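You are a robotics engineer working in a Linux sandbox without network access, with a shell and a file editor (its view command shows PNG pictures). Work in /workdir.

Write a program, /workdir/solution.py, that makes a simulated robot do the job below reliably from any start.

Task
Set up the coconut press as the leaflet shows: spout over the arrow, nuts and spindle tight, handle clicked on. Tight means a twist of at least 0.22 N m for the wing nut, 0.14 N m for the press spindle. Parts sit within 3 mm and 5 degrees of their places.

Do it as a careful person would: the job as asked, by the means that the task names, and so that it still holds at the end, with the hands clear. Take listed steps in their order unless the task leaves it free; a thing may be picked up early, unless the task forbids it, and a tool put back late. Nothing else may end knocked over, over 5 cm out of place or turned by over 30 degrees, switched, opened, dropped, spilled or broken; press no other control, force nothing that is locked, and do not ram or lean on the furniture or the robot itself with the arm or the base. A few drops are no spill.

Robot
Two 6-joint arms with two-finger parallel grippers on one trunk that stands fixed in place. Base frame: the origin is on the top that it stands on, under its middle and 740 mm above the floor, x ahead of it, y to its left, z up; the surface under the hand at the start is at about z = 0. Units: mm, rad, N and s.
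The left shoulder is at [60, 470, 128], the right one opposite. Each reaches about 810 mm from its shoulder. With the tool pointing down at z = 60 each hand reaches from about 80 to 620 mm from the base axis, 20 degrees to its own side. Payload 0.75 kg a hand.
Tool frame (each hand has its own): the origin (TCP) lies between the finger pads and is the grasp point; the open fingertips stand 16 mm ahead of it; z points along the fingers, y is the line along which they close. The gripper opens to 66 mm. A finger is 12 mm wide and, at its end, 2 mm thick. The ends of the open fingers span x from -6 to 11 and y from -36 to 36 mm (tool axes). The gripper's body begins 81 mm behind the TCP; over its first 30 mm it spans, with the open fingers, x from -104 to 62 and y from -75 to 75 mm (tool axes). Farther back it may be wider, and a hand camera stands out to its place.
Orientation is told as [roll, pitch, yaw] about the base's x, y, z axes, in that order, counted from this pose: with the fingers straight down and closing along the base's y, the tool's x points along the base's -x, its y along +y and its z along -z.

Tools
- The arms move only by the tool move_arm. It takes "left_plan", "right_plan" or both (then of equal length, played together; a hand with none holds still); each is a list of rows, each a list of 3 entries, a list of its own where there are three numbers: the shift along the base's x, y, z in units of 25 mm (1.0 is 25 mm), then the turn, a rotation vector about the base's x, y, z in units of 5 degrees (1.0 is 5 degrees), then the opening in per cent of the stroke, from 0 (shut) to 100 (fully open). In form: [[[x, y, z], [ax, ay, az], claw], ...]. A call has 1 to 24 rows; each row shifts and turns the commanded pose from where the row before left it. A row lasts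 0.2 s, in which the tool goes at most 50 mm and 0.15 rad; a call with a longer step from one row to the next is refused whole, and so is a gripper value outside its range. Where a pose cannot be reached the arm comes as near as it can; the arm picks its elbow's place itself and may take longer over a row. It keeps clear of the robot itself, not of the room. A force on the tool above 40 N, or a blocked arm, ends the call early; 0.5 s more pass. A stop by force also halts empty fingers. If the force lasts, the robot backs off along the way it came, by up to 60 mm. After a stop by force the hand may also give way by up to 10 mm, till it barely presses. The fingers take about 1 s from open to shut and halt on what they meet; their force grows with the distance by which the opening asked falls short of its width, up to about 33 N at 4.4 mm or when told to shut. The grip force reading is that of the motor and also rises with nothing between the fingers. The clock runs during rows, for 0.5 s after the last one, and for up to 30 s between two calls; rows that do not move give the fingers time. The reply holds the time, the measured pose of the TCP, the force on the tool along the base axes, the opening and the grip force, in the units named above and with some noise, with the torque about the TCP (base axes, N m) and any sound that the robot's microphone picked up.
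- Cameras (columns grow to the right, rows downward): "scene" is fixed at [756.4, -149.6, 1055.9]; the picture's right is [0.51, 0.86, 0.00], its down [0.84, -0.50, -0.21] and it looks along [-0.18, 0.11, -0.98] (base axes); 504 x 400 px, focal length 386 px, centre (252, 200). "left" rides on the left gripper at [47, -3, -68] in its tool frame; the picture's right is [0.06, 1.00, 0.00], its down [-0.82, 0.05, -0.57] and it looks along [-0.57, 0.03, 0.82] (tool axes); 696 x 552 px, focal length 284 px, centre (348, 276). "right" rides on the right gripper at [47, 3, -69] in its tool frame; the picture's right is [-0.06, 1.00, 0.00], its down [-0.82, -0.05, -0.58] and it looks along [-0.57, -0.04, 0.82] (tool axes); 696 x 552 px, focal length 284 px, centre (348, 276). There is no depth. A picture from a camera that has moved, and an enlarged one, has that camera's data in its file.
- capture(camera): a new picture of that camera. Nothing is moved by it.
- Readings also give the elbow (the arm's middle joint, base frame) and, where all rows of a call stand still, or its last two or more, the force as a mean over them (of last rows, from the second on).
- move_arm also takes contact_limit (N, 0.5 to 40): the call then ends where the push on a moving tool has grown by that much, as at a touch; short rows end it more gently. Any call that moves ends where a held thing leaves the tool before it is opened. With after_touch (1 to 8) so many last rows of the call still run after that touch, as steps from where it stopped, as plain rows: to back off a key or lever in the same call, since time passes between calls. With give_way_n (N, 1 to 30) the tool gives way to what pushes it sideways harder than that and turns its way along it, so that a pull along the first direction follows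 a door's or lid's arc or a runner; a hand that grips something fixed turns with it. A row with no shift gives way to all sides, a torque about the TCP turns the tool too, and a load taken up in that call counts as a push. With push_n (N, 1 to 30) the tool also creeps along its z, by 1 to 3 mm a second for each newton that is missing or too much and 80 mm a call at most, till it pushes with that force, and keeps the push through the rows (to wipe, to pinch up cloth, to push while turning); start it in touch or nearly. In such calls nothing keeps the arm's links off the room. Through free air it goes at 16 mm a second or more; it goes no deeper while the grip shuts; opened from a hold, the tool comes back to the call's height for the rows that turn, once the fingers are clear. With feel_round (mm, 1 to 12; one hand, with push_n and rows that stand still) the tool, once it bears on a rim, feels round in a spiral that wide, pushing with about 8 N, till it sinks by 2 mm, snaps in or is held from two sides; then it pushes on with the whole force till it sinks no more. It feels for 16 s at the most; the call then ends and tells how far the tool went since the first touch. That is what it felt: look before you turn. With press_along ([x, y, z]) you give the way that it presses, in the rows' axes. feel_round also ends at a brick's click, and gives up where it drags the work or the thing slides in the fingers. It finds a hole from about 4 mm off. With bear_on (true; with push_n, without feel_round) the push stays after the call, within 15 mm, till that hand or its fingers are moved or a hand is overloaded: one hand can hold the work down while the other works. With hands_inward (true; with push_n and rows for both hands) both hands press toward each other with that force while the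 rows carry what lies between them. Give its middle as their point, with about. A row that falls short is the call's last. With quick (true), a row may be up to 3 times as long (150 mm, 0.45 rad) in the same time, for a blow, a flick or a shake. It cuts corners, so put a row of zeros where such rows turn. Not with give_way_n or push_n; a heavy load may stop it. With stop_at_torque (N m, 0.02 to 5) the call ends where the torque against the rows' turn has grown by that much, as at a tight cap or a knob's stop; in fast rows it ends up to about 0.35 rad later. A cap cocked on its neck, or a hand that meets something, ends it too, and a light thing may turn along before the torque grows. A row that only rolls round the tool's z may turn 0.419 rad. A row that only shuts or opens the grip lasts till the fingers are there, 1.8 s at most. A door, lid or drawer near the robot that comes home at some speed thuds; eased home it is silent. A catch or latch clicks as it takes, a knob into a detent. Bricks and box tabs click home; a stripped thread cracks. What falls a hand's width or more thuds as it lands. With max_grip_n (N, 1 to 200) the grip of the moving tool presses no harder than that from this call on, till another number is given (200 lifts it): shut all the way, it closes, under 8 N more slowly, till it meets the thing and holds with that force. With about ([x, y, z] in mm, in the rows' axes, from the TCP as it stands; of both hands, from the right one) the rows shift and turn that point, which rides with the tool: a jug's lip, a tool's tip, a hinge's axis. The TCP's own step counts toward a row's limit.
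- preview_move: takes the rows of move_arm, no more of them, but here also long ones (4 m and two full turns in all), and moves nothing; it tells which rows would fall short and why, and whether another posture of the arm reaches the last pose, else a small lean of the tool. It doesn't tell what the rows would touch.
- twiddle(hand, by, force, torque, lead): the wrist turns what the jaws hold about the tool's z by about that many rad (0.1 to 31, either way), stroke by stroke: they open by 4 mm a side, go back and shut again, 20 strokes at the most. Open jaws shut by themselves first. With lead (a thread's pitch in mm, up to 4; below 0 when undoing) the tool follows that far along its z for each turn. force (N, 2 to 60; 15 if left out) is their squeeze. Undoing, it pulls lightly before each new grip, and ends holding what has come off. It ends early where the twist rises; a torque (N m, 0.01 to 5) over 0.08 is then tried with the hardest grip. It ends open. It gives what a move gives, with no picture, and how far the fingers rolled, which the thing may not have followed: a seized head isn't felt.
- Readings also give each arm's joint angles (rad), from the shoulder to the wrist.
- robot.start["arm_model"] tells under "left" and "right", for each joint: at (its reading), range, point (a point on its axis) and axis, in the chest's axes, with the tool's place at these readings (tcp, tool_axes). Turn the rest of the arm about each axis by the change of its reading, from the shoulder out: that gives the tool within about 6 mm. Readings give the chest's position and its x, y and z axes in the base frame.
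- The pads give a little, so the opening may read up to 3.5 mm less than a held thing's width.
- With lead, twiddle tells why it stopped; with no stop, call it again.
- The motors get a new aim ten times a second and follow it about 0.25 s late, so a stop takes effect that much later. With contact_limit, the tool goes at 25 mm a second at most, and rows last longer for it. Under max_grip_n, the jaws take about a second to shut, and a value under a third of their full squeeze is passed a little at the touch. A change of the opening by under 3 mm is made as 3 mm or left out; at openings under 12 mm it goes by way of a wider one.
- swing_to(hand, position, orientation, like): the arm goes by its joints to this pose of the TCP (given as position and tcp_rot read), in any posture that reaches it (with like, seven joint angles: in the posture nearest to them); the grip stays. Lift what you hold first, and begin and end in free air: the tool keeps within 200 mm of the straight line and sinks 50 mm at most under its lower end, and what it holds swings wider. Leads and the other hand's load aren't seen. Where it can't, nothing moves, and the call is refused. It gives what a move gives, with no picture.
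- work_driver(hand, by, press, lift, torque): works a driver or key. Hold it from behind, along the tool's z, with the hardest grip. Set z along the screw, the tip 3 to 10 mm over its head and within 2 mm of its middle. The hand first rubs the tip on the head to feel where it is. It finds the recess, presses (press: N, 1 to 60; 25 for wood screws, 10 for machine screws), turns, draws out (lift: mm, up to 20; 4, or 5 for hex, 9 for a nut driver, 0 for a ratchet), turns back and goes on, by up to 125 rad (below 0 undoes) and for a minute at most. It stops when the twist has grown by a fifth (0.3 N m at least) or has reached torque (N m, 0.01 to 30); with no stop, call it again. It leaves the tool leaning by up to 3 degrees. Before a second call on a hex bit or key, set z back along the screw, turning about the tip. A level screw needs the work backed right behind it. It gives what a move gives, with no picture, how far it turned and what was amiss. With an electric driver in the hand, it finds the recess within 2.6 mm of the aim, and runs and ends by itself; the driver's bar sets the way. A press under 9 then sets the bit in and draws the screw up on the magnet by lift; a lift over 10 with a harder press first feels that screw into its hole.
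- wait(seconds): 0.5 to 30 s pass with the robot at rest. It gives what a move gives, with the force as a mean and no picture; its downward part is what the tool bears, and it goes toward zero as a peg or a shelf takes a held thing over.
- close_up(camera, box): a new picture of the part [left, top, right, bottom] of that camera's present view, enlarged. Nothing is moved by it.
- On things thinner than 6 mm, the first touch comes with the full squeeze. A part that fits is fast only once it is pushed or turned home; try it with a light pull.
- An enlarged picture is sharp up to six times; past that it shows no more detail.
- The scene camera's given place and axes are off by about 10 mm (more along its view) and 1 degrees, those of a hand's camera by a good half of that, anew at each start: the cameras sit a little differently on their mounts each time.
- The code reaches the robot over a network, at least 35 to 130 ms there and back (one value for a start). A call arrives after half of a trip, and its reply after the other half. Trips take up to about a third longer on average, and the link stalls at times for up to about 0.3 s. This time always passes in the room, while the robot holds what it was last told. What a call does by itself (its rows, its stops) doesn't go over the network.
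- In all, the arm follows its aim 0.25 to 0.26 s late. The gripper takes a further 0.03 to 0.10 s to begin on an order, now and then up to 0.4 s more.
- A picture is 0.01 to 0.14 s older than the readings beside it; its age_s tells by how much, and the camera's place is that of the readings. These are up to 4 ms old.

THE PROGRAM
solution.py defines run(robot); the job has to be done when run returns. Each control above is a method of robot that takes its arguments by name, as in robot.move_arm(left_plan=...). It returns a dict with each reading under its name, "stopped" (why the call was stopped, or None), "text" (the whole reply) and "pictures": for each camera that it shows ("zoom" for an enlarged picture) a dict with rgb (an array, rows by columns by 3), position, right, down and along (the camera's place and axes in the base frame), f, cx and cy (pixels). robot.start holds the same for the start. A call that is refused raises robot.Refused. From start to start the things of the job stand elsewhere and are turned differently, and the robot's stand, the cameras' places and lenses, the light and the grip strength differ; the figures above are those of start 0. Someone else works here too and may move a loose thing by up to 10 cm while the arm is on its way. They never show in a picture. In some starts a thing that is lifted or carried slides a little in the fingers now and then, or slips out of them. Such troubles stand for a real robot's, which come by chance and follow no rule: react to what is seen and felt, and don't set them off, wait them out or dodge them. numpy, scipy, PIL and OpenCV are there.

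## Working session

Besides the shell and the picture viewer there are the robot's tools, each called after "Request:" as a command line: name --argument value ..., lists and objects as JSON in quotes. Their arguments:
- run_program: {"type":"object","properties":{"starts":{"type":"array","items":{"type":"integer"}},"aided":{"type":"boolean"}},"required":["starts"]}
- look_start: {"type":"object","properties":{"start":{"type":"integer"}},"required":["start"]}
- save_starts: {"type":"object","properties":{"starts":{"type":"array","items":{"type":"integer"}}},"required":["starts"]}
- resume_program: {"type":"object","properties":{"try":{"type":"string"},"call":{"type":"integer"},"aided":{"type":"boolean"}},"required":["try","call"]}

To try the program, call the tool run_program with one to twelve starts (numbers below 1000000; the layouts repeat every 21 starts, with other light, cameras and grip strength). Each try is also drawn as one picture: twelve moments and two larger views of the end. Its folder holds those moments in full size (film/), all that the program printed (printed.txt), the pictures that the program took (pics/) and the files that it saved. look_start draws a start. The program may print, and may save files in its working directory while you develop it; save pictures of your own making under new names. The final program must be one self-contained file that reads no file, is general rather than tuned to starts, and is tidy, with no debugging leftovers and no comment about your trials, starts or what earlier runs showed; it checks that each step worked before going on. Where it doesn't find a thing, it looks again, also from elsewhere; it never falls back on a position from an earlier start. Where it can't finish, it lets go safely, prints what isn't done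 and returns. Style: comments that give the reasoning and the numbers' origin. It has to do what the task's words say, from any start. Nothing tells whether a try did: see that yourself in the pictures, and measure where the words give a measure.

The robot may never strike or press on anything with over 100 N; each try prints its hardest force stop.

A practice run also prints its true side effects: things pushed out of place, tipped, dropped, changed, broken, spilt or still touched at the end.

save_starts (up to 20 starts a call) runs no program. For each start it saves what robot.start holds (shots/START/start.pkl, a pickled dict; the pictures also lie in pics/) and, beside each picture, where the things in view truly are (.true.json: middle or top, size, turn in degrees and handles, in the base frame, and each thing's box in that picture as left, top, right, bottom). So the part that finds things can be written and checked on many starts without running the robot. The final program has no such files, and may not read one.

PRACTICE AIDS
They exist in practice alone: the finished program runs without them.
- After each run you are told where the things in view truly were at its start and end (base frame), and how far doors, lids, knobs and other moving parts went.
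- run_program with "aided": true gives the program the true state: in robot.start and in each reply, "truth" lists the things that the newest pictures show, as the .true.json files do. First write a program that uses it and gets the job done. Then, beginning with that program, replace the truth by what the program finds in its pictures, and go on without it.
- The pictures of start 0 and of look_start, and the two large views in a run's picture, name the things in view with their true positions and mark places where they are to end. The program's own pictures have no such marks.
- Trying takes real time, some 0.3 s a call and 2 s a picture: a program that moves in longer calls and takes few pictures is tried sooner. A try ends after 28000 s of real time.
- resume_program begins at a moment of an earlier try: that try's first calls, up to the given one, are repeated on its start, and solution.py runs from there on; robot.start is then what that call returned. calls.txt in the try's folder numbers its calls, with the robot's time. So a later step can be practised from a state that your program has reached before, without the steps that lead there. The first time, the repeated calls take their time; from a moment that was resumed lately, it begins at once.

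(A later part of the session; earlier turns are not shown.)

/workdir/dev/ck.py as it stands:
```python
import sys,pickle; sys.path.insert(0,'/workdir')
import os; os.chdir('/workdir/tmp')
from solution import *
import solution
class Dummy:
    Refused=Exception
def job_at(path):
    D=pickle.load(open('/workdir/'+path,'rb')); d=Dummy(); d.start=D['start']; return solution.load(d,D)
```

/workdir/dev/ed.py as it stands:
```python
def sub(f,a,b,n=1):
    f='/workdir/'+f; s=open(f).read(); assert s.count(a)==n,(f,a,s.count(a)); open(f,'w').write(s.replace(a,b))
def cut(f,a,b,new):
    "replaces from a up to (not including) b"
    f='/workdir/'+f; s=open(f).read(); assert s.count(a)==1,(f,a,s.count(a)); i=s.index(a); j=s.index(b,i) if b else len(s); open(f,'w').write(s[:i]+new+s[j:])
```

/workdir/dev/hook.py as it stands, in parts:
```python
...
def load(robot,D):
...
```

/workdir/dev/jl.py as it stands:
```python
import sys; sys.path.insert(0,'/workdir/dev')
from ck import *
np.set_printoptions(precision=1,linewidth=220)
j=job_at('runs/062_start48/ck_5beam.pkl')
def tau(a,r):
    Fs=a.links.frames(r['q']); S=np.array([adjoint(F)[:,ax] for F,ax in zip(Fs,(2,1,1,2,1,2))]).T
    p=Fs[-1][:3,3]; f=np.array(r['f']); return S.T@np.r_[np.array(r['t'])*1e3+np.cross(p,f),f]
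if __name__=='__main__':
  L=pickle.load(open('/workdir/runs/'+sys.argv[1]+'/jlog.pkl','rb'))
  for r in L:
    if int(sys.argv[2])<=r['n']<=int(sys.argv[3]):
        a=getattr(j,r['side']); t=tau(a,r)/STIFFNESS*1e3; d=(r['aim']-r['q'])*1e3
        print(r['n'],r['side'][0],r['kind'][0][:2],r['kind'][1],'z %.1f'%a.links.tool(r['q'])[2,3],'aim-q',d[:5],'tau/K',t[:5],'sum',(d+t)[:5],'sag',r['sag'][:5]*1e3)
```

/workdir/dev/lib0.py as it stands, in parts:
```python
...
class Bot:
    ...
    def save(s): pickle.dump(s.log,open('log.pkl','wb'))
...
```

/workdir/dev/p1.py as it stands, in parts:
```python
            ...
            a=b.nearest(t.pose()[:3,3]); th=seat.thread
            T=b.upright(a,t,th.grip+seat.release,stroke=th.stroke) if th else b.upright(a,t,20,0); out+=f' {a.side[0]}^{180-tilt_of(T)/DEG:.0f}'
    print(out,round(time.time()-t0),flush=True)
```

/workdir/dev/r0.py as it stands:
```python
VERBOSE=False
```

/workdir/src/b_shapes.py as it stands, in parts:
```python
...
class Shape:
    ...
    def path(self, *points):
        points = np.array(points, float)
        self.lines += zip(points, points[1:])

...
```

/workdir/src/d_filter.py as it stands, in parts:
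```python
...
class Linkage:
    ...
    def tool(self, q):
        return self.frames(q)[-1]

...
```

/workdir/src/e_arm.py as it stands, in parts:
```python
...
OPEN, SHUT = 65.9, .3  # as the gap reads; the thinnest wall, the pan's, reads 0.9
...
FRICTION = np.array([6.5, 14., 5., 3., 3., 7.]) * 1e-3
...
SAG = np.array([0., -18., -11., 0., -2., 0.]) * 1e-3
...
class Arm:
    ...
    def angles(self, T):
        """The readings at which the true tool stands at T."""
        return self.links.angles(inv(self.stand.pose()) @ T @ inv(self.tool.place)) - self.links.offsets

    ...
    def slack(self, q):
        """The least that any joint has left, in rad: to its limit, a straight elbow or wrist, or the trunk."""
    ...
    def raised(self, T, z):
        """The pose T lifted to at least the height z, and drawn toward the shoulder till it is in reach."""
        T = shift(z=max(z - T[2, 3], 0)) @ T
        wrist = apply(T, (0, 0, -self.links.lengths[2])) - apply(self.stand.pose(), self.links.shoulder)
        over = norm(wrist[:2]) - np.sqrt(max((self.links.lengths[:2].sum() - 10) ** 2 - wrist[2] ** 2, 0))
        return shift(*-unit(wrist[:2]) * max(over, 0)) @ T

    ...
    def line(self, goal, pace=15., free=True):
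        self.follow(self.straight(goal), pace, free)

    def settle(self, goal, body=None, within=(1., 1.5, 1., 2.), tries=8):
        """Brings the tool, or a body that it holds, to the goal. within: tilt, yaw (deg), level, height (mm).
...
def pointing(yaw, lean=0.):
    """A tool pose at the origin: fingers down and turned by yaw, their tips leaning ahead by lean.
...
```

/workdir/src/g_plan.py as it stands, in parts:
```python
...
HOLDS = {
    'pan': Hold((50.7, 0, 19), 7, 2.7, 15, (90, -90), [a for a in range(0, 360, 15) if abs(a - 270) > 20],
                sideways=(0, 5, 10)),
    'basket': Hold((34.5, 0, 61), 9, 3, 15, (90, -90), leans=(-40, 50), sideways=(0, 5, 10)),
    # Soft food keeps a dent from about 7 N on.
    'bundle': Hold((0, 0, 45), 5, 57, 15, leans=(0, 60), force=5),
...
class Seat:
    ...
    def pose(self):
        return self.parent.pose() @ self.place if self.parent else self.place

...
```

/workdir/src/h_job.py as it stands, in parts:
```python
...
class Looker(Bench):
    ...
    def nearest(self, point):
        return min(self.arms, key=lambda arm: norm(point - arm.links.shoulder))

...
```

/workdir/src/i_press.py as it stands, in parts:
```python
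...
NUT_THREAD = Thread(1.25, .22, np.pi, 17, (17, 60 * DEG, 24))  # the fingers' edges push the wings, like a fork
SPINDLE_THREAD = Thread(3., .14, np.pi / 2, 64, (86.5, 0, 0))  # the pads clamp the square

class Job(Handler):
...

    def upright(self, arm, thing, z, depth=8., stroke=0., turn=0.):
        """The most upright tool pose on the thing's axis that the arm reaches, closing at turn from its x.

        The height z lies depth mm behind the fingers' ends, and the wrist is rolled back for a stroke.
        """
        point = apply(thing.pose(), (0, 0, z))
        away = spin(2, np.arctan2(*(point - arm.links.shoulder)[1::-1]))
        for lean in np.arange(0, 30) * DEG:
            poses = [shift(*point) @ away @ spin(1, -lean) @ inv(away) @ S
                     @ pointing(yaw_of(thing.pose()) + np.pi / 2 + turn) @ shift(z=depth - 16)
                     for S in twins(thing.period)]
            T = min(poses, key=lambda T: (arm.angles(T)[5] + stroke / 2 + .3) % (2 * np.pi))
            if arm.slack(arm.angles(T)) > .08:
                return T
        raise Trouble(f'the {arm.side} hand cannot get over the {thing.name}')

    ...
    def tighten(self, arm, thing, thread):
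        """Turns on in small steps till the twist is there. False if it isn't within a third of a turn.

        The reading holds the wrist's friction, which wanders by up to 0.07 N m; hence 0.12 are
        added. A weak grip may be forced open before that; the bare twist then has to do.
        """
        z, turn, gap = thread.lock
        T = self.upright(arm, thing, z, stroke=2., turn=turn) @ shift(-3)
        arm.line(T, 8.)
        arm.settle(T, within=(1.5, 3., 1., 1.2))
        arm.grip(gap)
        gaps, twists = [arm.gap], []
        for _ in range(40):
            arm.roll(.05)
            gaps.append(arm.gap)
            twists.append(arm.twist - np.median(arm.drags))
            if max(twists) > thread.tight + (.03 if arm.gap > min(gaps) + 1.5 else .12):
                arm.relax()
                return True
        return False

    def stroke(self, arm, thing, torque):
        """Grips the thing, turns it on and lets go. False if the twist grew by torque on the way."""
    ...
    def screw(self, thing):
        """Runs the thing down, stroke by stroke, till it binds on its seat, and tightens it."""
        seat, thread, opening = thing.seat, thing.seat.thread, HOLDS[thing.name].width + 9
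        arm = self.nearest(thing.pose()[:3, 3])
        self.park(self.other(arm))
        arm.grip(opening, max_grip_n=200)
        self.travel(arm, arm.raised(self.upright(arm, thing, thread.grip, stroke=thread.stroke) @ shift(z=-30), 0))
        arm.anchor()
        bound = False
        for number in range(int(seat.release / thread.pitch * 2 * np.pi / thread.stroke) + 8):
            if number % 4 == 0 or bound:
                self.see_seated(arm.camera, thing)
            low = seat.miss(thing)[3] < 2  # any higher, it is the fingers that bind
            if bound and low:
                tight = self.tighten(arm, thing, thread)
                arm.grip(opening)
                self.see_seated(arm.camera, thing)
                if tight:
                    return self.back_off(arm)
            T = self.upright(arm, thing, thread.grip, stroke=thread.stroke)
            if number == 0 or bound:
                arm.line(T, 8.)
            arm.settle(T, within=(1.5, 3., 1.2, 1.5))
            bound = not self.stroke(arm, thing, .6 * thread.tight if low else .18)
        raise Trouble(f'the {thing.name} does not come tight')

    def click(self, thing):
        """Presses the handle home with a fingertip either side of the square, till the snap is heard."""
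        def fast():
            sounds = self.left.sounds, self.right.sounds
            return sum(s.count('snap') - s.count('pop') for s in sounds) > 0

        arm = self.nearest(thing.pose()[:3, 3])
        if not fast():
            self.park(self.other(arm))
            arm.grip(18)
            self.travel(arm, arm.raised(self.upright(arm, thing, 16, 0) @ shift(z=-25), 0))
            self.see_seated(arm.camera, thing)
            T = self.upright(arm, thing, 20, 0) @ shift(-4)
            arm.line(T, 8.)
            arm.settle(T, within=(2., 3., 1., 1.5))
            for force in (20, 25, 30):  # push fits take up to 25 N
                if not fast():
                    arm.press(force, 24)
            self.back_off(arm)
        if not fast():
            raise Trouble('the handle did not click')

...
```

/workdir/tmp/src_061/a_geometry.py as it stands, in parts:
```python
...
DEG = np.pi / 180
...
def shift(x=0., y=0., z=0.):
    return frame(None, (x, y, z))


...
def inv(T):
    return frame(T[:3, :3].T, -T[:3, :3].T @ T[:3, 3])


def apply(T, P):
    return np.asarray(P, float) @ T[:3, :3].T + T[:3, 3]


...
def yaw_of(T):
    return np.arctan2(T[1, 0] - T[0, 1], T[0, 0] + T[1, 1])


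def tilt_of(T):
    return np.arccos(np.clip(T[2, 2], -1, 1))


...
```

```bash
cd /workdir && cat > /tmp/c.py <<'E'
import sys,glob; sys.path.insert(0,'/workdir/dev')
from jl import *
np.set_printoptions(precision=2)
R=[]
for f in sorted(glob.glob('/workdir/runs/066_*/jlog.pkl')):
    L=pickle.load(open(f,'rb'))
    for side in('left','right'):
        l=[r for r in L if r['side']==side]; a=getattr(j,side); since=0; rows=0; way=0
        for p,r in zip(l,l[1:]):
            if r['kind'][0]=='swing_to': since=rows=way=0
            else: since+=1; rows+=r['kind'][1]; way+=norm((a.links.tool(r['aim'])-a.links.tool(p['aim']))[:3,3])
            if r['stopped'] or r['kind'][2] or r['held'] or r['gap']<38: continue
            dq=r['q']-p['q']
            if r['kind'][1]>3 or abs(dq[1])<.002 or abs(dq[2])<.002: continue
            e=r['aim']-r['q']-np.sign(dq)*FRICTION-SAG
            # wrist point error (radial, tangential in the arm's plane)
            def w(q): return np.array([2*303*np.cos(q[2]/2),(q[1]+q[2]/2)])
            d=w(r['aim'])-w(r['aim']-e); d[1]*=w(r['aim'])[0]
            R.append((r['q'][2],since,rows,way,*d,e[1]*1e3,e[2]*1e3,np.sign(dq[1]),np.sign(dq[2]),r['n'],hash(f+side)%1000,r['q'][1]))
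R=np.array(R); print(len(R)); np.save('/tmp/R.npy',R)
for lo,hi in((.1,.3),(.3,.4),(.4,.55),(.55,.8),(.8,1.2),(1.2,1.7),(1.7,2.5)):
    m=(R[:,0]>lo)&(R[:,0]<=hi); print(lo,hi,m.sum(),'mean',R[m,4:8].mean(0),'sd',R[m,4:8].std(0))
print('by calls since anchor (c<.8)')
for lo,hi in((-1,0),(0,2),(2,5),(5,12),(12,30),(30,70),(70,500)):
    m=(R[:,1]>lo)&(R[:,1]<=hi)&(R[:,0]<.8); print(lo,hi,m.sum(),'mean',R[m,4:8].mean(0),'sd',R[m,4:8].std(0))
print('by way')
for lo,hi in((-1,30),(30,100),(100,300),(300,1000),(1000,3000),(3000,1e5)):
    m=(R[:,3]>lo)&(R[:,3]<=hi)&(R[:,0]<.8); print(lo,hi,m.sum(),'mean',R[m,4:8].mean(0),'sd',R[m,4:8].std(0))
print('by sign')
for s1 in(-1,1):
  for s2 in(-1,1):
    m=(R[:,8]==s1)&(R[:,9]==s2)&(R[:,0]<.8); print(s1,s2,m.sum(),'mean',R[m,4:8].mean(0),'sd',R[m,4:8].std(0))
D=np.diff(R,axis=0); 
for k in(1,2,3,5):
    m=(D[:,10]==k)&(D[:,11]==0)&(R[1:,0]<.8)&(D[:,1]>0); print('diff',k,m.sum(),D[m,4:8].std(0))
E
python /tmp/c.py; python dev/jl.py 066_start59 769 781 | sed -E 's/tau.*sag/sag/'
```

```text
819
0.1 0.3 106 mean [-0.14 -3.65 -8.    3.87] sd [ 0.62  7.75 16.81 17.1 ]
0.3 0.4 130 mean [ 0.22 -3.33 -3.15 -4.82] sd [ 0.72  8.3  16.18 14.79]
0.4 0.55 154 mean [-0.01 -2.79 -4.71 -0.03] sd [ 0.78  8.59 15.56 11.86]
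0.55 0.8 73 mean [ 0.13 -2.85 -4.41 -1.12] sd [ 1.4   5.06 12.37 13.6 ]
0.8 1.2 118 mean [ 0.6  -1.84 -1.2  -4.42] sd [1.2  3.23 7.33 8.79]
1.2 1.7 215 mean [-0.24  0.68  1.26  1.03] sd [1.29 2.71 5.81 6.03]
1.7 2.5 20 mean [-0.85  0.94  0.98  3.49] sd [0.91 1.43 4.55 3.85]
by calls since anchor (c<.8)
-1 0 10 mean [-0.36  0.23 -2.9   6.47] sd [ 0.56  8.95 17.92  8.74]
0 2 41 mean [ 0.14 -3.28 -4.57 -1.87] sd [ 0.59  7.24 13.99 11.03]
2 5 58 mean [-0.13 -4.4  -9.78  4.68] sd [ 0.76  6.99 16.78 22.13]
5 12 45 mean [-0.03 -1.98 -3.12 -0.47] sd [ 0.64  7.96 16.01 13.63]
12 30 78 mean [-0.21 -3.05 -6.71  3.01] sd [ 0.8   8.06 15.92 14.21]
30 70 177 mean [ 0.18 -2.78 -3.64 -2.02] sd [ 1.03  7.51 15.76 17.86]
70 500 57 mean [ 0.15 -4.28 -5.75 -2.96] sd [ 0.83  9.18 16.83 12.19]
by way
-1 30 97 mean [-0.06 -2.2  -4.21  0.97] sd [ 0.65  8.06 15.61 11.57]
30 100 168 mean [-0.09 -2.06 -4.93  2.95] sd [ 0.68  8.22 17.54 18.89]
100 300 78 mean [ 0.2  -4.17 -4.76 -4.39] sd [ 0.77  8.96 17.59 16.93]
300 1000 24 mean [-0.13 -5.03 -9.48  2.01] sd [ 0.73  6.33 11.94 10.56]
1000 3000 50 mean [ 0.32 -3.66 -4.42 -3.74] sd [ 1.61  5.14 14.38 18.67]
3000 100000.0 49 mean [ 0.21 -5.35 -7.41 -3.33] sd [ 0.91  6.35 12.   12.12]
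by sign
-1 -1 63 mean [ 0.14  3.64  7.4  -2.56] sd [ 0.84  6.24 11.44 11.79]
-1 1 134 mean [ 0.27  3.68  9.27 -6.14] sd [ 0.73  5.52 10.32 13.93]
1 -1 209 mean [ -0.12  -8.07 -15.81   4.44] sd [ 0.99  4.88 11.66 19.25]
1 1 60 mean [ -0.03  -8.11 -13.72   0.06] sd [0.66 5.28 8.39 9.27]
diff 1 131 [ 0.91 13.67 29.19 24.24]
diff 2 41 [ 0.96 10.04 20.02 14.51]
diff 3 18 [ 0.85  9.96 19.07 17.32]
diff 5 19 [ 0.85 11.36 22.77 16.52]
769 l mo 1 z 182.5 aim-q [  0.3 -15.9 -14.9  -2.2   1.8] sag [  0. -18. -11.   0.  -2.]
771 l mo 3 z 199.1 aim-q [ -5.8 -20.2  -7.4   0.1  -7.5] sag [  0. -18. -11.   0.  -2.]
772 l mo 1 z 214.8 aim-q [  3.6 -77.7 118.2   0.2 -70.4] sag [  0.5 -29.4  -5.   -2.1  -7.9]
773 l mo 1 z 208.5 aim-q [  0.8 -21.1  13.3  -0.3 -16. ] sag [  0.5 -29.4  15.   -2.1 -27.9]
774 l mo 1 z 204.6 aim-q [ -0.4 -29.9  12.1  -3.   -8.2] sag [  0.5 -29.4  10.3  -2.9 -17.5]
775 l mo 1 z 208.8 aim-q [  0.9 -29.6  14.7  -1.1 -18.4] sag [  0.5 -29.4   8.1  -2.9 -13.1]
776 l mo 1 z 201.9 aim-q [  0.2 -31.3  11.3   2.6 -16.2] sag [  0.5 -29.4  16.2   0.4 -18.9]
777 l mo 1 z 207.9 aim-q [  0.7 -13.7 -18.8   0.9   2.7] sag [  0.5 -29.4   9.3  -0.2 -14.9]
778 l mo 1 z 200.3 aim-q [ -2.  -14.7 -49.8  -1.5  20.9] sag [  0.5 -29.4  -6.9  -0.2  -4.7]
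779 l mo 1 z 206.7 aim-q [  1.2 -26.7 -33.2  -4.5  14.9] sag [  0.5 -29.4 -26.9  -0.2  15.3]
780 l mo 1 z 216.5 aim-q [  2.  -28.    4.5  -2.2  -6.3] sag [  0.5 -29.4 -27.8  -1.1  12.9]
781 l mo 1 z 216.4 aim-q [  0.9 -13.8 -23.6  -1.6  11.4] sag [  0.5 -29.4 -27.8  -1.1  12.9]
```

```bash
cd /workdir && cat > /tmp/d.py <<'E'
import sys,glob; sys.path.insert(0,'/workdir/dev')
from jl import *
np.set_printoptions(precision=0,suppress=True)
L=pickle.load(open('/workdir/runs/'+sys.argv[1]+'/jlog.pkl','rb'))
for r in L:
    if int(sys.argv[2])<=r['n']<=int(sys.argv[3]):
        print(r['n'],r['kind'][0][:2],r['kind'][1],'t %.1f'%r['time'],'aim',(r['aim']-SAG)[:5]*1e3,'q',r['q'][:5]*1e3,'gap',r['gap'])
E
python /tmp/d.py 066_start59 739 785
```

```text
739 mo 1 t 1111.7 aim [-933.  966.  312.   -9. 1848.] q [-932.  965.  327.  -10. 1836.] gap 41.0
740 mo 1 t 1112.7 aim [-933.  966.  312.   -9. 1848.] q [-933.  966.  325.   -8. 1837.] gap 31.2
741 mo 7 t 1114.8 aim [-933.  966.  312.   -9. 1848.] q [-933.  982.  295.  -14. 1858.] gap 31.2
742 mo 5 t 1116.6 aim [-933.  966.  312.   -9. 1848.] q [-934.  982.  289.   -9. 1865.] gap 41.0
743 mo 1 t 1117.7 aim [-933.  966.  312.   -9. 1848.] q [-932.  977.  299.   -7. 1855.] gap 31.2
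744 mo 7 t 1119.7 aim [-933.  966.  312.   -9. 1848.] q [-932.  967.  323.  -17. 1839.] gap 31.2
745 mo 5 t 1121.7 aim [-933.  966.  312.   -9. 1848.] q [-933.  968.  313.  -10. 1843.] gap 41.2
746 mo 1 t 1122.5 aim [-933.  964.  310.  -14. 1854.] q [-933.  968.  313.  -11. 1854.] gap 41.2
747 mo 1 t 1123.4 aim [-933.  963.  317.  -10. 1851.] q [-932.  964.  324.  -12. 1845.] gap 41.2
748 mo 1 t 1124.2 aim [-933.  959.  323.  -11. 1845.] q [-933.  964.  338.  -11. 1831.] gap 41.2
749 mo 1 t 1125.2 aim [-933.  959.  307.  -11. 1856.] q [-933.  970.  303.  -11. 1861.] gap 41.2
750 mo 1 t 1126.0 aim [-933.  966.  323.  -10. 1842.] q [-933.  962.  351.  -11. 1822.] gap 41.2
751 mo 1 t 1126.8 aim [-933.  957.  308.  -10. 1854.] q [-933.  968.  331.  -10. 1843.] gap 41.2
752 mo 1 t 1127.8 aim [-933.  963.  299.  -10. 1853.] q [-933.  968.  325.  -11. 1839.] gap 41.2
753 mo 1 t 1129.0 aim [-933.  963.  299.  -10. 1853.] q [-933.  965.  329.  -11. 1838.] gap 31.2
754 mo 7 t 1131.9 aim [-933.  963.  299.  -10. 1853.] q [-932.  984.  294.  -14. 1863.] gap 31.0
755 mo 5 t 1133.7 aim [-933.  963.  299.  -10. 1853.] q [-932.  979.  298.  -13. 1858.] gap 41.0
756 mo 1 t 1134.6 aim [-932.  974.  289.  -18. 1868.] q [-931.  977.  297.  -21. 1864.] gap 41.0
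757 mo 1 t 1135.4 aim [-932.  972.  297.   -8. 1862.] q [-932.  979.  295.  -11. 1863.] gap 41.0
758 mo 1 t 1136.2 aim [-932.  974.  302.  -18. 1858.] q [-932.  973.  321.  -15. 1846.] gap 41.0
759 mo 1 t 1137.1 aim [-932.  968.  291.  -15. 1864.] q [-932.  978.  304.  -19. 1858.] gap 41.0
760 mo 1 t 1138.8 aim [-932.  968.  291.  -15. 1864.] q [-931.  976.  308.  -18. 1855.] gap 31.0
761 mo 7 t 1141.6 aim [-932.  968.  291.  -15. 1864.] q [-928.  973.  313.  -21. 1852.] gap 31.0
762 mo 5 t 1143.5 aim [-932.  968.  291.  -15. 1864.] q [-929.  981.  275.  -17. 1872.] gap 41.0
764 mo 1 t 1145.5 aim [-929.  970.  310.  -24. 1852.] q [-930.  979.  291.  -22. 1859.] gap 41.0
765 mo 1 t 1146.5 aim [-930.  974.  318.  -21. 1851.] q [-930.  977.  314.  -24. 1852.] gap 41.0
766 mo 1 t 1148.0 aim [-930.  974.  318.  -21. 1851.] q [-929.  974.  317.  -25. 1854.] gap 31.2
767 mo 6 t 1149.7 aim [-930.  974.  318.  -21. 1851.] q [-928.  978.  311.  -25. 1860.] gap 31.0
768 sw 0 t 1150.6 aim [-928.  978.  311.  -25. 1860.] q [-928.  978.  311.  -25. 1860.] gap 31.0
769 mo 1 t 1151.6 aim [-928.  978.  311.  -25. 1860.] q [-928.  976.  315.  -22. 1856.] gap 41.0
771 mo 3 t 1153.7 aim [-942. 1004.  203.   -1. 1899.] q [-936. 1006.  199.   -1. 1905.] gap 41.0
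772 mo 1 t 1154.5 aim [-935.  995.  177.   -3. 1914.] q [-939. 1055.   48.   -3. 1982.] gap 41.0
773 mo 1 t 1155.4 aim [-938. 1043.  112.    8. 1945.] q [-939. 1046.   88.    8. 1959.] gap 41.0
774 mo 1 t 1156.2 aim [-939. 1035.  124.    5. 1951.] q [-938. 1047.  101.    8. 1958.] gap 41.0
775 mo 1 t 1157.1 aim [-938. 1035.  111.   -0. 1956.] q [-939. 1047.   85.    1. 1973.] gap 41.0
776 mo 1 t 1157.9 aim [-938. 1036.  128.   10. 1945.] q [-939. 1049.  106.    8. 1959.] gap 41.0
777 mo 1 t 1158.8 aim [-938. 1038.  107.    7. 1957.] q [-939. 1033.  115.    7. 1952.] gap 41.0
778 mo 1 t 1159.6 aim [-938. 1022.  132.    6. 1943.] q [-936. 1019.  171.    8. 1920.] gap 41.0
779 mo 1 t 1160.5 aim [-936. 1007.  131.   -4. 1952.] q [-937. 1016.  153.    1. 1935.] gap 41.0
780 mo 1 t 1161.9 aim [-936. 1007.  131.   -4. 1952.] q [-938. 1017.  115.   -2. 1957.] gap 0.0
781 mo 1 t 1162.7 aim [-936. 1007.  131.   -4. 1952.] q [-937. 1003.  143.   -2. 1939.] gap 0.0
782 mo 1 t 1163.7 aim [-936. 1007.  131.   -4. 1952.] q [-937.  985.  178.   -3. 1919.] gap 0.0
783 mo 1 t 1164.5 aim [-936. 1007.  131.   -4. 1952.] q [-936.  990.  168.   -5. 1928.] gap 0.0
784 mo 1 t 1165.4 aim [-936. 1007.  131.   -4. 1952.] q [-938. 1001.  130.   -1. 1951.] gap 0.0
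785 mo 1 t 1166.2 aim [-936. 1007.  131.   -4. 1952.] q [-936.  992.  166.   -3. 1928.] gap 0.0
```

```bash
cd /workdir && cat > tmp/e.py <<'E'
import sys; sys.path.insert(0,'/workdir/dev')
from ed import *
f='src/i_press.py'
cut(f,'''    def upright(self''','''        point = apply(thing.pose(), (0, 0, z))''','''    def upright(self, arm, thing, z, pad, stroke=0., turn=0., slack=.2):
        """The most upright tool pose with its point pad at the height z of the thing's axis.

        The fingers close at turn from the thing's x, and the wrist is rolled back for a stroke.
        Less slack saves lean, but the straighter elbow makes the hand's height unsteady.
        """
''')
sub(f,"@ pointing(yaw_of(thing.pose()) + np.pi / 2 + turn) @ shift(z=depth - 16)","@ pointing(yaw_of(thing.pose()) + np.pi / 2 + turn) @ inv(shift(*pad))")
sub(f,"if arm.slack(arm.angles(T)) > .08:","if arm.slack(arm.angles(T)) > slack:")
sub(f,"T = self.upright(arm, thing, z, stroke=2., turn=turn) @ shift(-3)","T = self.upright(arm, thing, z, (3, 0, 8), 2., turn)")
sub(f,'''        seat, thread, opening = thing.seat, thing.seat.thread, HOLDS[thing.name].width + 9
''','''        def ready():
            return self.upright(arm, thing, thread.grip, (0, 0, 8), thread.stroke, slack=.08)

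        seat, thread, opening = thing.seat, thing.seat.thread, HOLDS[thing.name].width + 9
''')
sub(f,"arm.raised(self.upright(arm, thing, thread.grip, stroke=thread.stroke) @ shift(z=-30), 0)","arm.raised(ready() @ shift(z=-30), 0)")
sub(f,'''            T = self.upright(arm, thing, thread.grip, stroke=thread.stroke)
            if number == 0 or bound:
                arm.line(T, 8.)
            arm.settle(T, within''','''            if number == 0 or bound:
                arm.line(ready(), 8.)
            arm.settle(ready(), within''')
sub(f,'''        arm = self.nearest(thing.pose()[:3, 3])
        if not fast():''','''        def ready():
            return self.upright(arm, thing, 20, (4, 0, 16))

        arm = self.nearest(thing.pose()[:3, 3])
        if not fast():''')
sub(f,"arm.raised(self.upright(arm, thing, 16, 0) @ shift(z=-25), 0)","arm.raised(ready() @ shift(z=-21), 0)")
sub(f,'''            T = self.upright(arm, thing, 20, 0) @ shift(-4)
            arm.line(T, 8.)
            arm.settle(T, within=(2., 3., 1., 1.5))''','''            arm.line(ready(), 8.)
            arm.settle(ready(), within=(2., 3., 1., 1.5))''')
sub(f,"(86.5, 0, 0))","(86, 0, 0))")
sub(f,'''        gaps, twists = [arm.gap], []
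        for _ in range(40):
''','''        gaps, twists = [arm.gap], []
        while arm.gap > SHUT and len(twists) < 40:
''')
sub('dev/p1.py',"T=b.upright(a,t,th.grip+seat.release,stroke=th.stroke) if th else b.upright(a,t,20,0); out+=f' {a.side[0]}^{180-tilt_of(T)/DEG:.0f}'","T=b.upright(a,t,th.lock[0],(3,0,8),2.,th.lock[1]) if th else b.upright(a,t,20,(4,0,16)); out+=f' {a.side[0]}^{180-tilt_of(T)/DEG:.0f}'")
E
python tmp/e.py; ./mk.sh dev/r0.py; cd dev; python p1.py 0 3 10 15 17 | sed -E 's/.*beam/beam/'; grep -h "pressed 2[05]\|pressed 30" ../runs/06[026]_*/printed.txt | awk '{print $3}' | sort | uniq -c
```

```text
2315 solution.py
beam l20/4 | wing l25/0 r^0 | wing l0/0 l^0 | spin l20/0 l^5 | hand l20/0 l^6 6
beam l35/4 | wing l40/0 r^0 | wing l10/0 l^0 | spin l30/0 r^9 | hand l35/0 r^11 5
beam l20/4 | wing l30/0 r^0 | wing l0/0 l^0 | spin l20/0 l^8 | hand l20/0 l^9 9
beam l30/0 | wing l30/0 r^0 | wing l0/0 l^0 | spin l20/0 l^8 | hand l25/0 l^9 11
beam l30/4 | wing l30/0 r^0 | wing l0/0 l^0 | spin l20/0 l^7 | hand l20/0 l^8 7
     27 20
```

```bash
cd /workdir && ls && wc -l src/*.py && awk 'length>120' src/*.py | wc -l && cat build.sh mk.sh summ.sh summ2.sh
```

```text
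__pycache__
build.sh
dev
mk.sh
mont.py
pics
runs
shots
solution.py
src
start0
summ.sh
summ2.sh
tab.py
tmp
   105 src/a_geometry.py
   306 src/b_shapes.py
   163 src/c_vision.py
   154 src/d_filter.py
   241 src/e_arm.py
   178 src/f_bench.py
   217 src/g_plan.py
   427 src/h_job.py
   386 src/i_press.py
  2177 total
0
#!/bin/bash
# build.sh [extra files]: src/*.py (+ dev hooks) -> solution.py
cd /workdir; cat src/[a-z]_*.py "$@" > solution.py; python -m py_compile solution.py && wc -l solution.py
#!/bin/bash
# mk.sh script.py [checkpoint.pkl]: development build
cd /workdir; rm -f tmp/ck.py; touch tmp/ck.py
if [ -n "$2" ]; then python - "$2" <<'P' 
import sys,base64,zlib,pickle
b=open(sys.argv[1],'rb').read(); open('/workdir/tmp/ck.py','w').write('CK=%r\n'%base64.b64encode(zlib.compress(b)).decode()); print('resume at call',pickle.loads(b)['n'])
P
fi
./build.sh dev/hook.py tmp/ck.py "$1"
#!/bin/bash
# short digest of a round
for d in runs/$1_*; do echo "=== $d"; grep -E "ALL DONE|Mishap|Trouble|Error|SEATED (plate|basket)|centred|tighten|heard|STOPPED.*force|OUT OF|== 9|find " $d/printed.txt | sed -E 's/tilt [0-9.]+ yaw 0.0 //; s/ +/ /g; s/(tighten drag [0-9.-]+:).*( [^ ]+ [^ ]+ [^ ]+ ->)/\1 ..\2/' | cut -c1-150; done
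#!/bin/bash
# only the unusual
for d in runs/$1_*; do echo "=== $d"; grep -E "ALL DONE|Mishap|Trouble|Error|heard: [^s]|STOPPED.*(force|left the)|OUT OF|find |-> False|tighten.*/3[0-9]\.[0-9] " $d/printed.txt | sed -E 's/; the commanded.*//; s/ +/ /g' | cut -c1-170; done
```

```bash
cd /workdir
./mk.sh dev/r0.py
```

```text
2315 solution.py
```

Request:
run_program --starts '[87,73,78,69,70,71]' --aided true

```text
start 87: the program ran to its end; ended at 1381 s after 917 calls; force stops 0; side effects: none; picture: runs/067_start87/film.png
truly, at the start (base frame, mm): coconut press base middle [524.0, -23.0, 80.0], turned 100.0 degrees; drip pan middle [593.0, -272.0, 23.0], turned -27.0 degrees; pierced basket middle [394.0, -362.0, 45.0], turned 81.0 degrees; grated coconut bundle middle [412.0, -460.0, 38.0], turned 73.0 degrees; pressing plate middle [546.0, -423.0, 28.0], turned 4.0 degrees; cross beam middle [647.0, 223.0, 41.0], turned 92.0 degrees; wing nut middle [570.0, 155.0, 40.0], turned 92.0 degrees; wing nut middle [567.0, 230.0, 40.0], turned 92.0 degrees; press spindle middle [485.0, 297.0, 49.0], turned 92.0 degrees; red press handle middle [469.0, 186.0, 37.0], turned 92.0 degrees; coconut press leaflet middle [210.0, -19.0, 133.0], turned 88.0 degrees; press parts board middle [530.0, -335.0, 5.0], turned 90.0 degrees
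truly, at the end (base frame, mm): coconut press base middle [373.0, -27.0, 80.0], turned 88.0 degrees; drip pan middle [380.0, -15.0, 31.0], turned 148.0 degrees; pierced basket middle [373.0, -27.0, 57.0], turned 109.0 degrees; grated coconut bundle middle [373.0, -28.0, 50.0], turned 103.0 degrees; pressing plate middle [373.0, -26.0, 95.0], turned 47.0 degrees; cross beam middle [373.0, -26.0, 145.0], turned 88.0 degrees; wing nut middle [376.0, 45.0, 162.0], turned 13.0 degrees; wing nut middle [371.0, -99.0, 162.0], turned 16.0 degrees; press spindle middle [373.0, -26.0, 158.0], turned -3.0 degrees; red press handle middle [373.0, -26.0, 196.0], turned 87.0 degrees; coconut press leaflet middle [207.0, -19.0, 133.0], turned 88.0 degrees; press parts board middle [530.0, -335.0, 5.0], turned 90.0 degrees; press parts rack middle [547.0, 239.0, 15.0], turned 92.0 degrees

start 73: the program ran to its end; ended at 1288 s after 821 calls; force stops 0; side effects: none; picture: runs/067_start73/film.png
truly, at the start (base frame, mm): coconut press base middle [524.0, 73.0, 80.0], turned 104.0 degrees; drip pan middle [614.0, -195.0, 23.0], turned -92.0 degrees; pierced basket middle [363.0, -362.0, 40.0], turned -90.0 degrees; grated coconut bundle middle [498.0, -329.0, 38.0], turned -78.0 degrees; pressing plate middle [622.0, -323.0, 28.0], turned 4.0 degrees; cross beam middle [654.0, 338.0, 41.0], turned 92.0 degrees; wing nut middle [576.0, 270.0, 40.0], turned 92.0 degrees; wing nut middle [574.0, 345.0, 40.0], turned 92.0 degrees; press spindle middle [491.0, 412.0, 49.0], turned 92.0 degrees; red press handle middle [475.0, 301.0, 37.0], turned 92.0 degrees; coconut press leaflet middle [196.0, 71.0, 133.0], turned 97.0 degrees; press parts board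 middle [530.0, -235.0, 5.0], turned 90.0 degrees
truly, at the end (base frame, mm): coconut press base middle [373.0, 29.0, 80.0], turned 96.0 degrees; drip pan middle [388.0, 30.0, 31.0], turned 95.0 degrees; pierced basket middle [373.0, 28.0, 57.0], turned -82.0 degrees; pressing plate middle [374.0, 29.0, 95.0], turned 25.0 degrees; cross beam middle [373.0, 29.0, 145.0], turned 96.0 degrees; wing nut middle [380.0, -43.0, 162.0], turned 10.0 degrees; wing nut middle [366.0, 100.0, 162.0], turned 26.0 degrees; press spindle middle [373.0, 29.0, 158.0], turned 66.0 degrees; red press handle middle [373.0, 29.0, 196.0], turned 156.0 degrees; press parts rack middle [553.0, 354.0, 15.0], turned 92.0 degrees; press parts board middle [530.0, -235.0, 5.0], turned 90.0 degrees

start 78: the program ran to its end; ended at 1270 s after 906 calls; force stops 0; side effects: none; picture: runs/067_start78/film.png
truly, at the start (base frame, mm): coconut press base middle [512.0, 75.0, 80.0], turned 96.0 degrees; drip pan middle [624.0, -151.0, 23.0], turned -112.0 degrees; pierced basket middle [407.0, -312.0, 45.0], turned 96.0 degrees; grated coconut bundle middle [466.0, -178.0, 38.0], turned 87.0 degrees; pressing plate middle [608.0, -352.0, 28.0], turned -33.0 degrees; cross beam middle [644.0, 323.0, 41.0], turned 93.0 degrees; wing nut middle [567.0, 254.0, 40.0], turned 93.0 degrees; wing nut middle [564.0, 329.0, 40.0], turned 93.0 degrees; press spindle middle [481.0, 395.0, 49.0], turned 93.0 degrees; red press handle middle [466.0, 285.0, 37.0], turned 93.0 degrees; coconut press leaflet middle [208.0, 50.0, 133.0], turned 90.0 degrees; press parts board middle [548.0, -242.0, 5.0], turned 87.0 degrees
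truly, at the end (base frame, mm): coconut press base middle [385.0, 24.0, 80.0], turned 89.0 degrees; drip pan middle [400.0, 24.0, 31.0], turned 90.0 degrees; pierced basket middle [385.0, 24.0, 57.0], turned -159.0 degrees; grated coconut bundle middle [385.0, 25.0, 50.0], turned 146.0 degrees; pressing plate middle [385.0, 24.0, 95.0], turned 11.0 degrees; cross beam middle [385.0, 24.0, 145.0], turned 89.0 degrees; wing nut middle [385.0, -48.0, 162.0], turned 16.0 degrees; wing nut middle [386.0, 96.0, 162.0], turned 33.0 degrees; press spindle middle [385.0, 24.0, 158.0], turned 1.0 degrees; red press handle middle [385.0, 24.0, 196.0], turned 91.0 degrees; press parts rack middle [543.0, 338.0, 15.0], turned 93.0 degrees; press parts board middle [548.0, -242.0, 5.0], turned 87.0 degrees

start 69: the program ran to its end; ended at 1267 s after 858 calls; force stops 0; side effects: none; picture: runs/067_start69/film.png
truly, at the start (base frame, mm): coconut press base middle [509.0, 63.0, 80.0], turned 87.0 degrees; drip pan middle [613.0, -209.0, 23.0], turned 16.0 degrees; pierced basket middle [399.0, -360.0, 42.0], turned -67.0 degrees; grated coconut bundle middle [445.0, -175.0, 38.0], turned 90.0 degrees; pressing plate middle [612.0, -352.0, 28.0], turned 146.0 degrees; cross beam middle [659.0, 319.0, 41.0], turned 90.0 degrees; wing nut middle [579.0, 254.0, 40.0], turned 90.0 degrees; wing nut middle [579.0, 329.0, 40.0], turned 90.0 degrees; press spindle middle [498.0, 398.0, 49.0], turned 90.0 degrees; red press handle middle [479.0, 288.0, 37.0], turned 90.0 degrees; coconut press leaflet middle [192.0, 21.0, 133.0], turned 89.0 degrees; press parts board middle [530.0, -235.0, 5.0], turned 90.0 degrees; press parts rack middle [559.0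, 339.0, 15.0], turned 90.0 degrees
truly, at the end (base frame, mm): coconut press base middle [361.0, 29.0, 80.0], turned 89.0 degrees; drip pan middle [377.0, 30.0, 31.0], turned 90.0 degrees; pierced basket middle [363.0, 30.0, 57.0], turned -55.0 degrees; grated coconut bundle middle [363.0, 30.0, 50.0], turned 76.0 degrees; pressing plate middle [362.0, 30.0, 95.0], turned -166.0 degrees; cross beam middle [361.0, 30.0, 145.0], turned 88.0 degrees; wing nut middle [363.0, 101.0, 162.0], turned 32.0 degrees; wing nut middle [360.0, -43.0, 162.0], turned -6.0 degrees; press spindle middle [361.0, 30.0, 158.0], turned 33.0 degrees; red press handle middle [361.0, 30.0, 196.0], turned 122.0 degrees; press parts rack middle [559.0, 339.0, 15.0], turned 90.0 degrees; press parts board middle [530.0, -235.0, 5.0], turned 90.0 degrees

start 70: the program ran to its end; ended at 1248 s after 822 calls; force stops 0; side effects: none; picture: runs/067_start70/film.png
truly, at the start (base frame, mm): coconut press base middle [535.0, 72.0, 80.0], turned 89.0 degrees; drip pan middle [628.0, -186.0, 23.0], turned 34.0 degrees; pierced basket middle [479.0, -275.0, 45.0], turned -79.0 degrees; grated coconut bundle middle [454.0, -183.0, 38.0], turned 90.0 degrees; pressing plate middle [588.0, -340.0, 28.0], turned 140.0 degrees; cross beam middle [636.0, 310.0, 41.0], turned 89.0 degrees; wing nut middle [555.0, 247.0, 40.0], turned 89.0 degrees; wing nut middle [557.0, 322.0, 40.0], turned 89.0 degrees; press spindle middle [478.0, 394.0, 49.0], turned 89.0 degrees; red press handle middle [456.0, 285.0, 37.0], turned 89.0 degrees; coconut press leaflet middle [182.0, 39.0, 133.0], turned 96.0 degrees; press parts board middle [540.0, -243.0, 5.0], turned 90.0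 degrees
truly, at the end (base frame, mm): coconut press base middle [356.0, 25.0, 80.0], turned 97.0 degrees; drip pan middle [371.0, 27.0, 31.0], turned 98.0 degrees; pierced basket middle [355.0, 24.0, 57.0], turned -126.0 degrees; pressing plate middle [355.0, 23.0, 95.0], turned 117.0 degrees; cross beam middle [355.0, 25.0, 145.0], turned 97.0 degrees; wing nut middle [364.0, -47.0, 162.0], turned 12.0 degrees; wing nut middle [347.0, 96.0, 162.0], turned 25.0 degrees; press spindle middle [355.0, 25.0, 158.0], turned 13.0 degrees; red press handle middle [355.0, 25.0, 196.0], turned 102.0 degrees; press parts rack middle [537.0, 333.0, 15.0], turned 89.0 degrees; press parts board middle [540.0, -243.0, 5.0], turned 90.0 degrees

start 71: the program ran to its end; ended at 1151 s after 785 calls; force stops 0; side effects: none; picture: runs/067_start71/film.png
truly, at the start (base frame, mm): coconut press base middle [500.0, 50.0, 80.0], turned 90.0 degrees; drip pan middle [649.0, -197.0, 23.0], turned 74.0 degrees; pierced basket middle [417.0, -351.0, 45.0], turned 168.0 degrees; grated coconut bundle middle [633.0, -21.0, 28.0], turned 126.0 degrees; pressing plate middle [579.0, -349.0, 28.0], turned -84.0 degrees; cross beam middle [641.0, 335.0, 41.0], turned 99.0 degrees; wing nut middle [572.0, 259.0, 40.0], turned 99.0 degrees; wing nut middle [560.0, 333.0, 40.0], turned 99.0 degrees; press spindle middle [470.0, 390.0, 49.0], turned 99.0 degrees; red press handle middle [467.0, 278.0, 37.0], turned 99.0 degrees; coconut press leaflet middle [173.0, 88.0, 133.0], turned 87.0 degrees; press parts board middle [532.0, -239.0, 5.0], turned 91.0 degrees
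truly, at the end (base frame, mm): coconut press base middle [348.0, 26.0, 80.0], turned 87.0 degrees; drip pan middle [362.0, 25.0, 31.0], turned 88.0 degrees; pierced basket middle [347.0, 26.0, 57.0], turned -87.0 degrees; grated coconut bundle middle [347.0, 27.0, 50.0], turned -175.0 degrees; pressing plate middle [348.0, 26.0, 95.0], turned -25.0 degrees; cross beam middle [348.0, 26.0, 145.0], turned 88.0 degrees; wing nut middle [344.0, -46.0, 162.0], turned 15.0 degrees; wing nut middle [351.0, 98.0, 162.0], turned 28.0 degrees; press spindle middle [348.0, 26.0, 158.0], turned 89.0 degrees; red press handle middle [348.0, 26.0, 196.0], turned 89.0 degrees; press parts rack middle [538.0, 340.0, 15.0], turned 99.0 degrees; press parts board middle [532.0, -239.0, 5.0], turned 91.0 degrees
```

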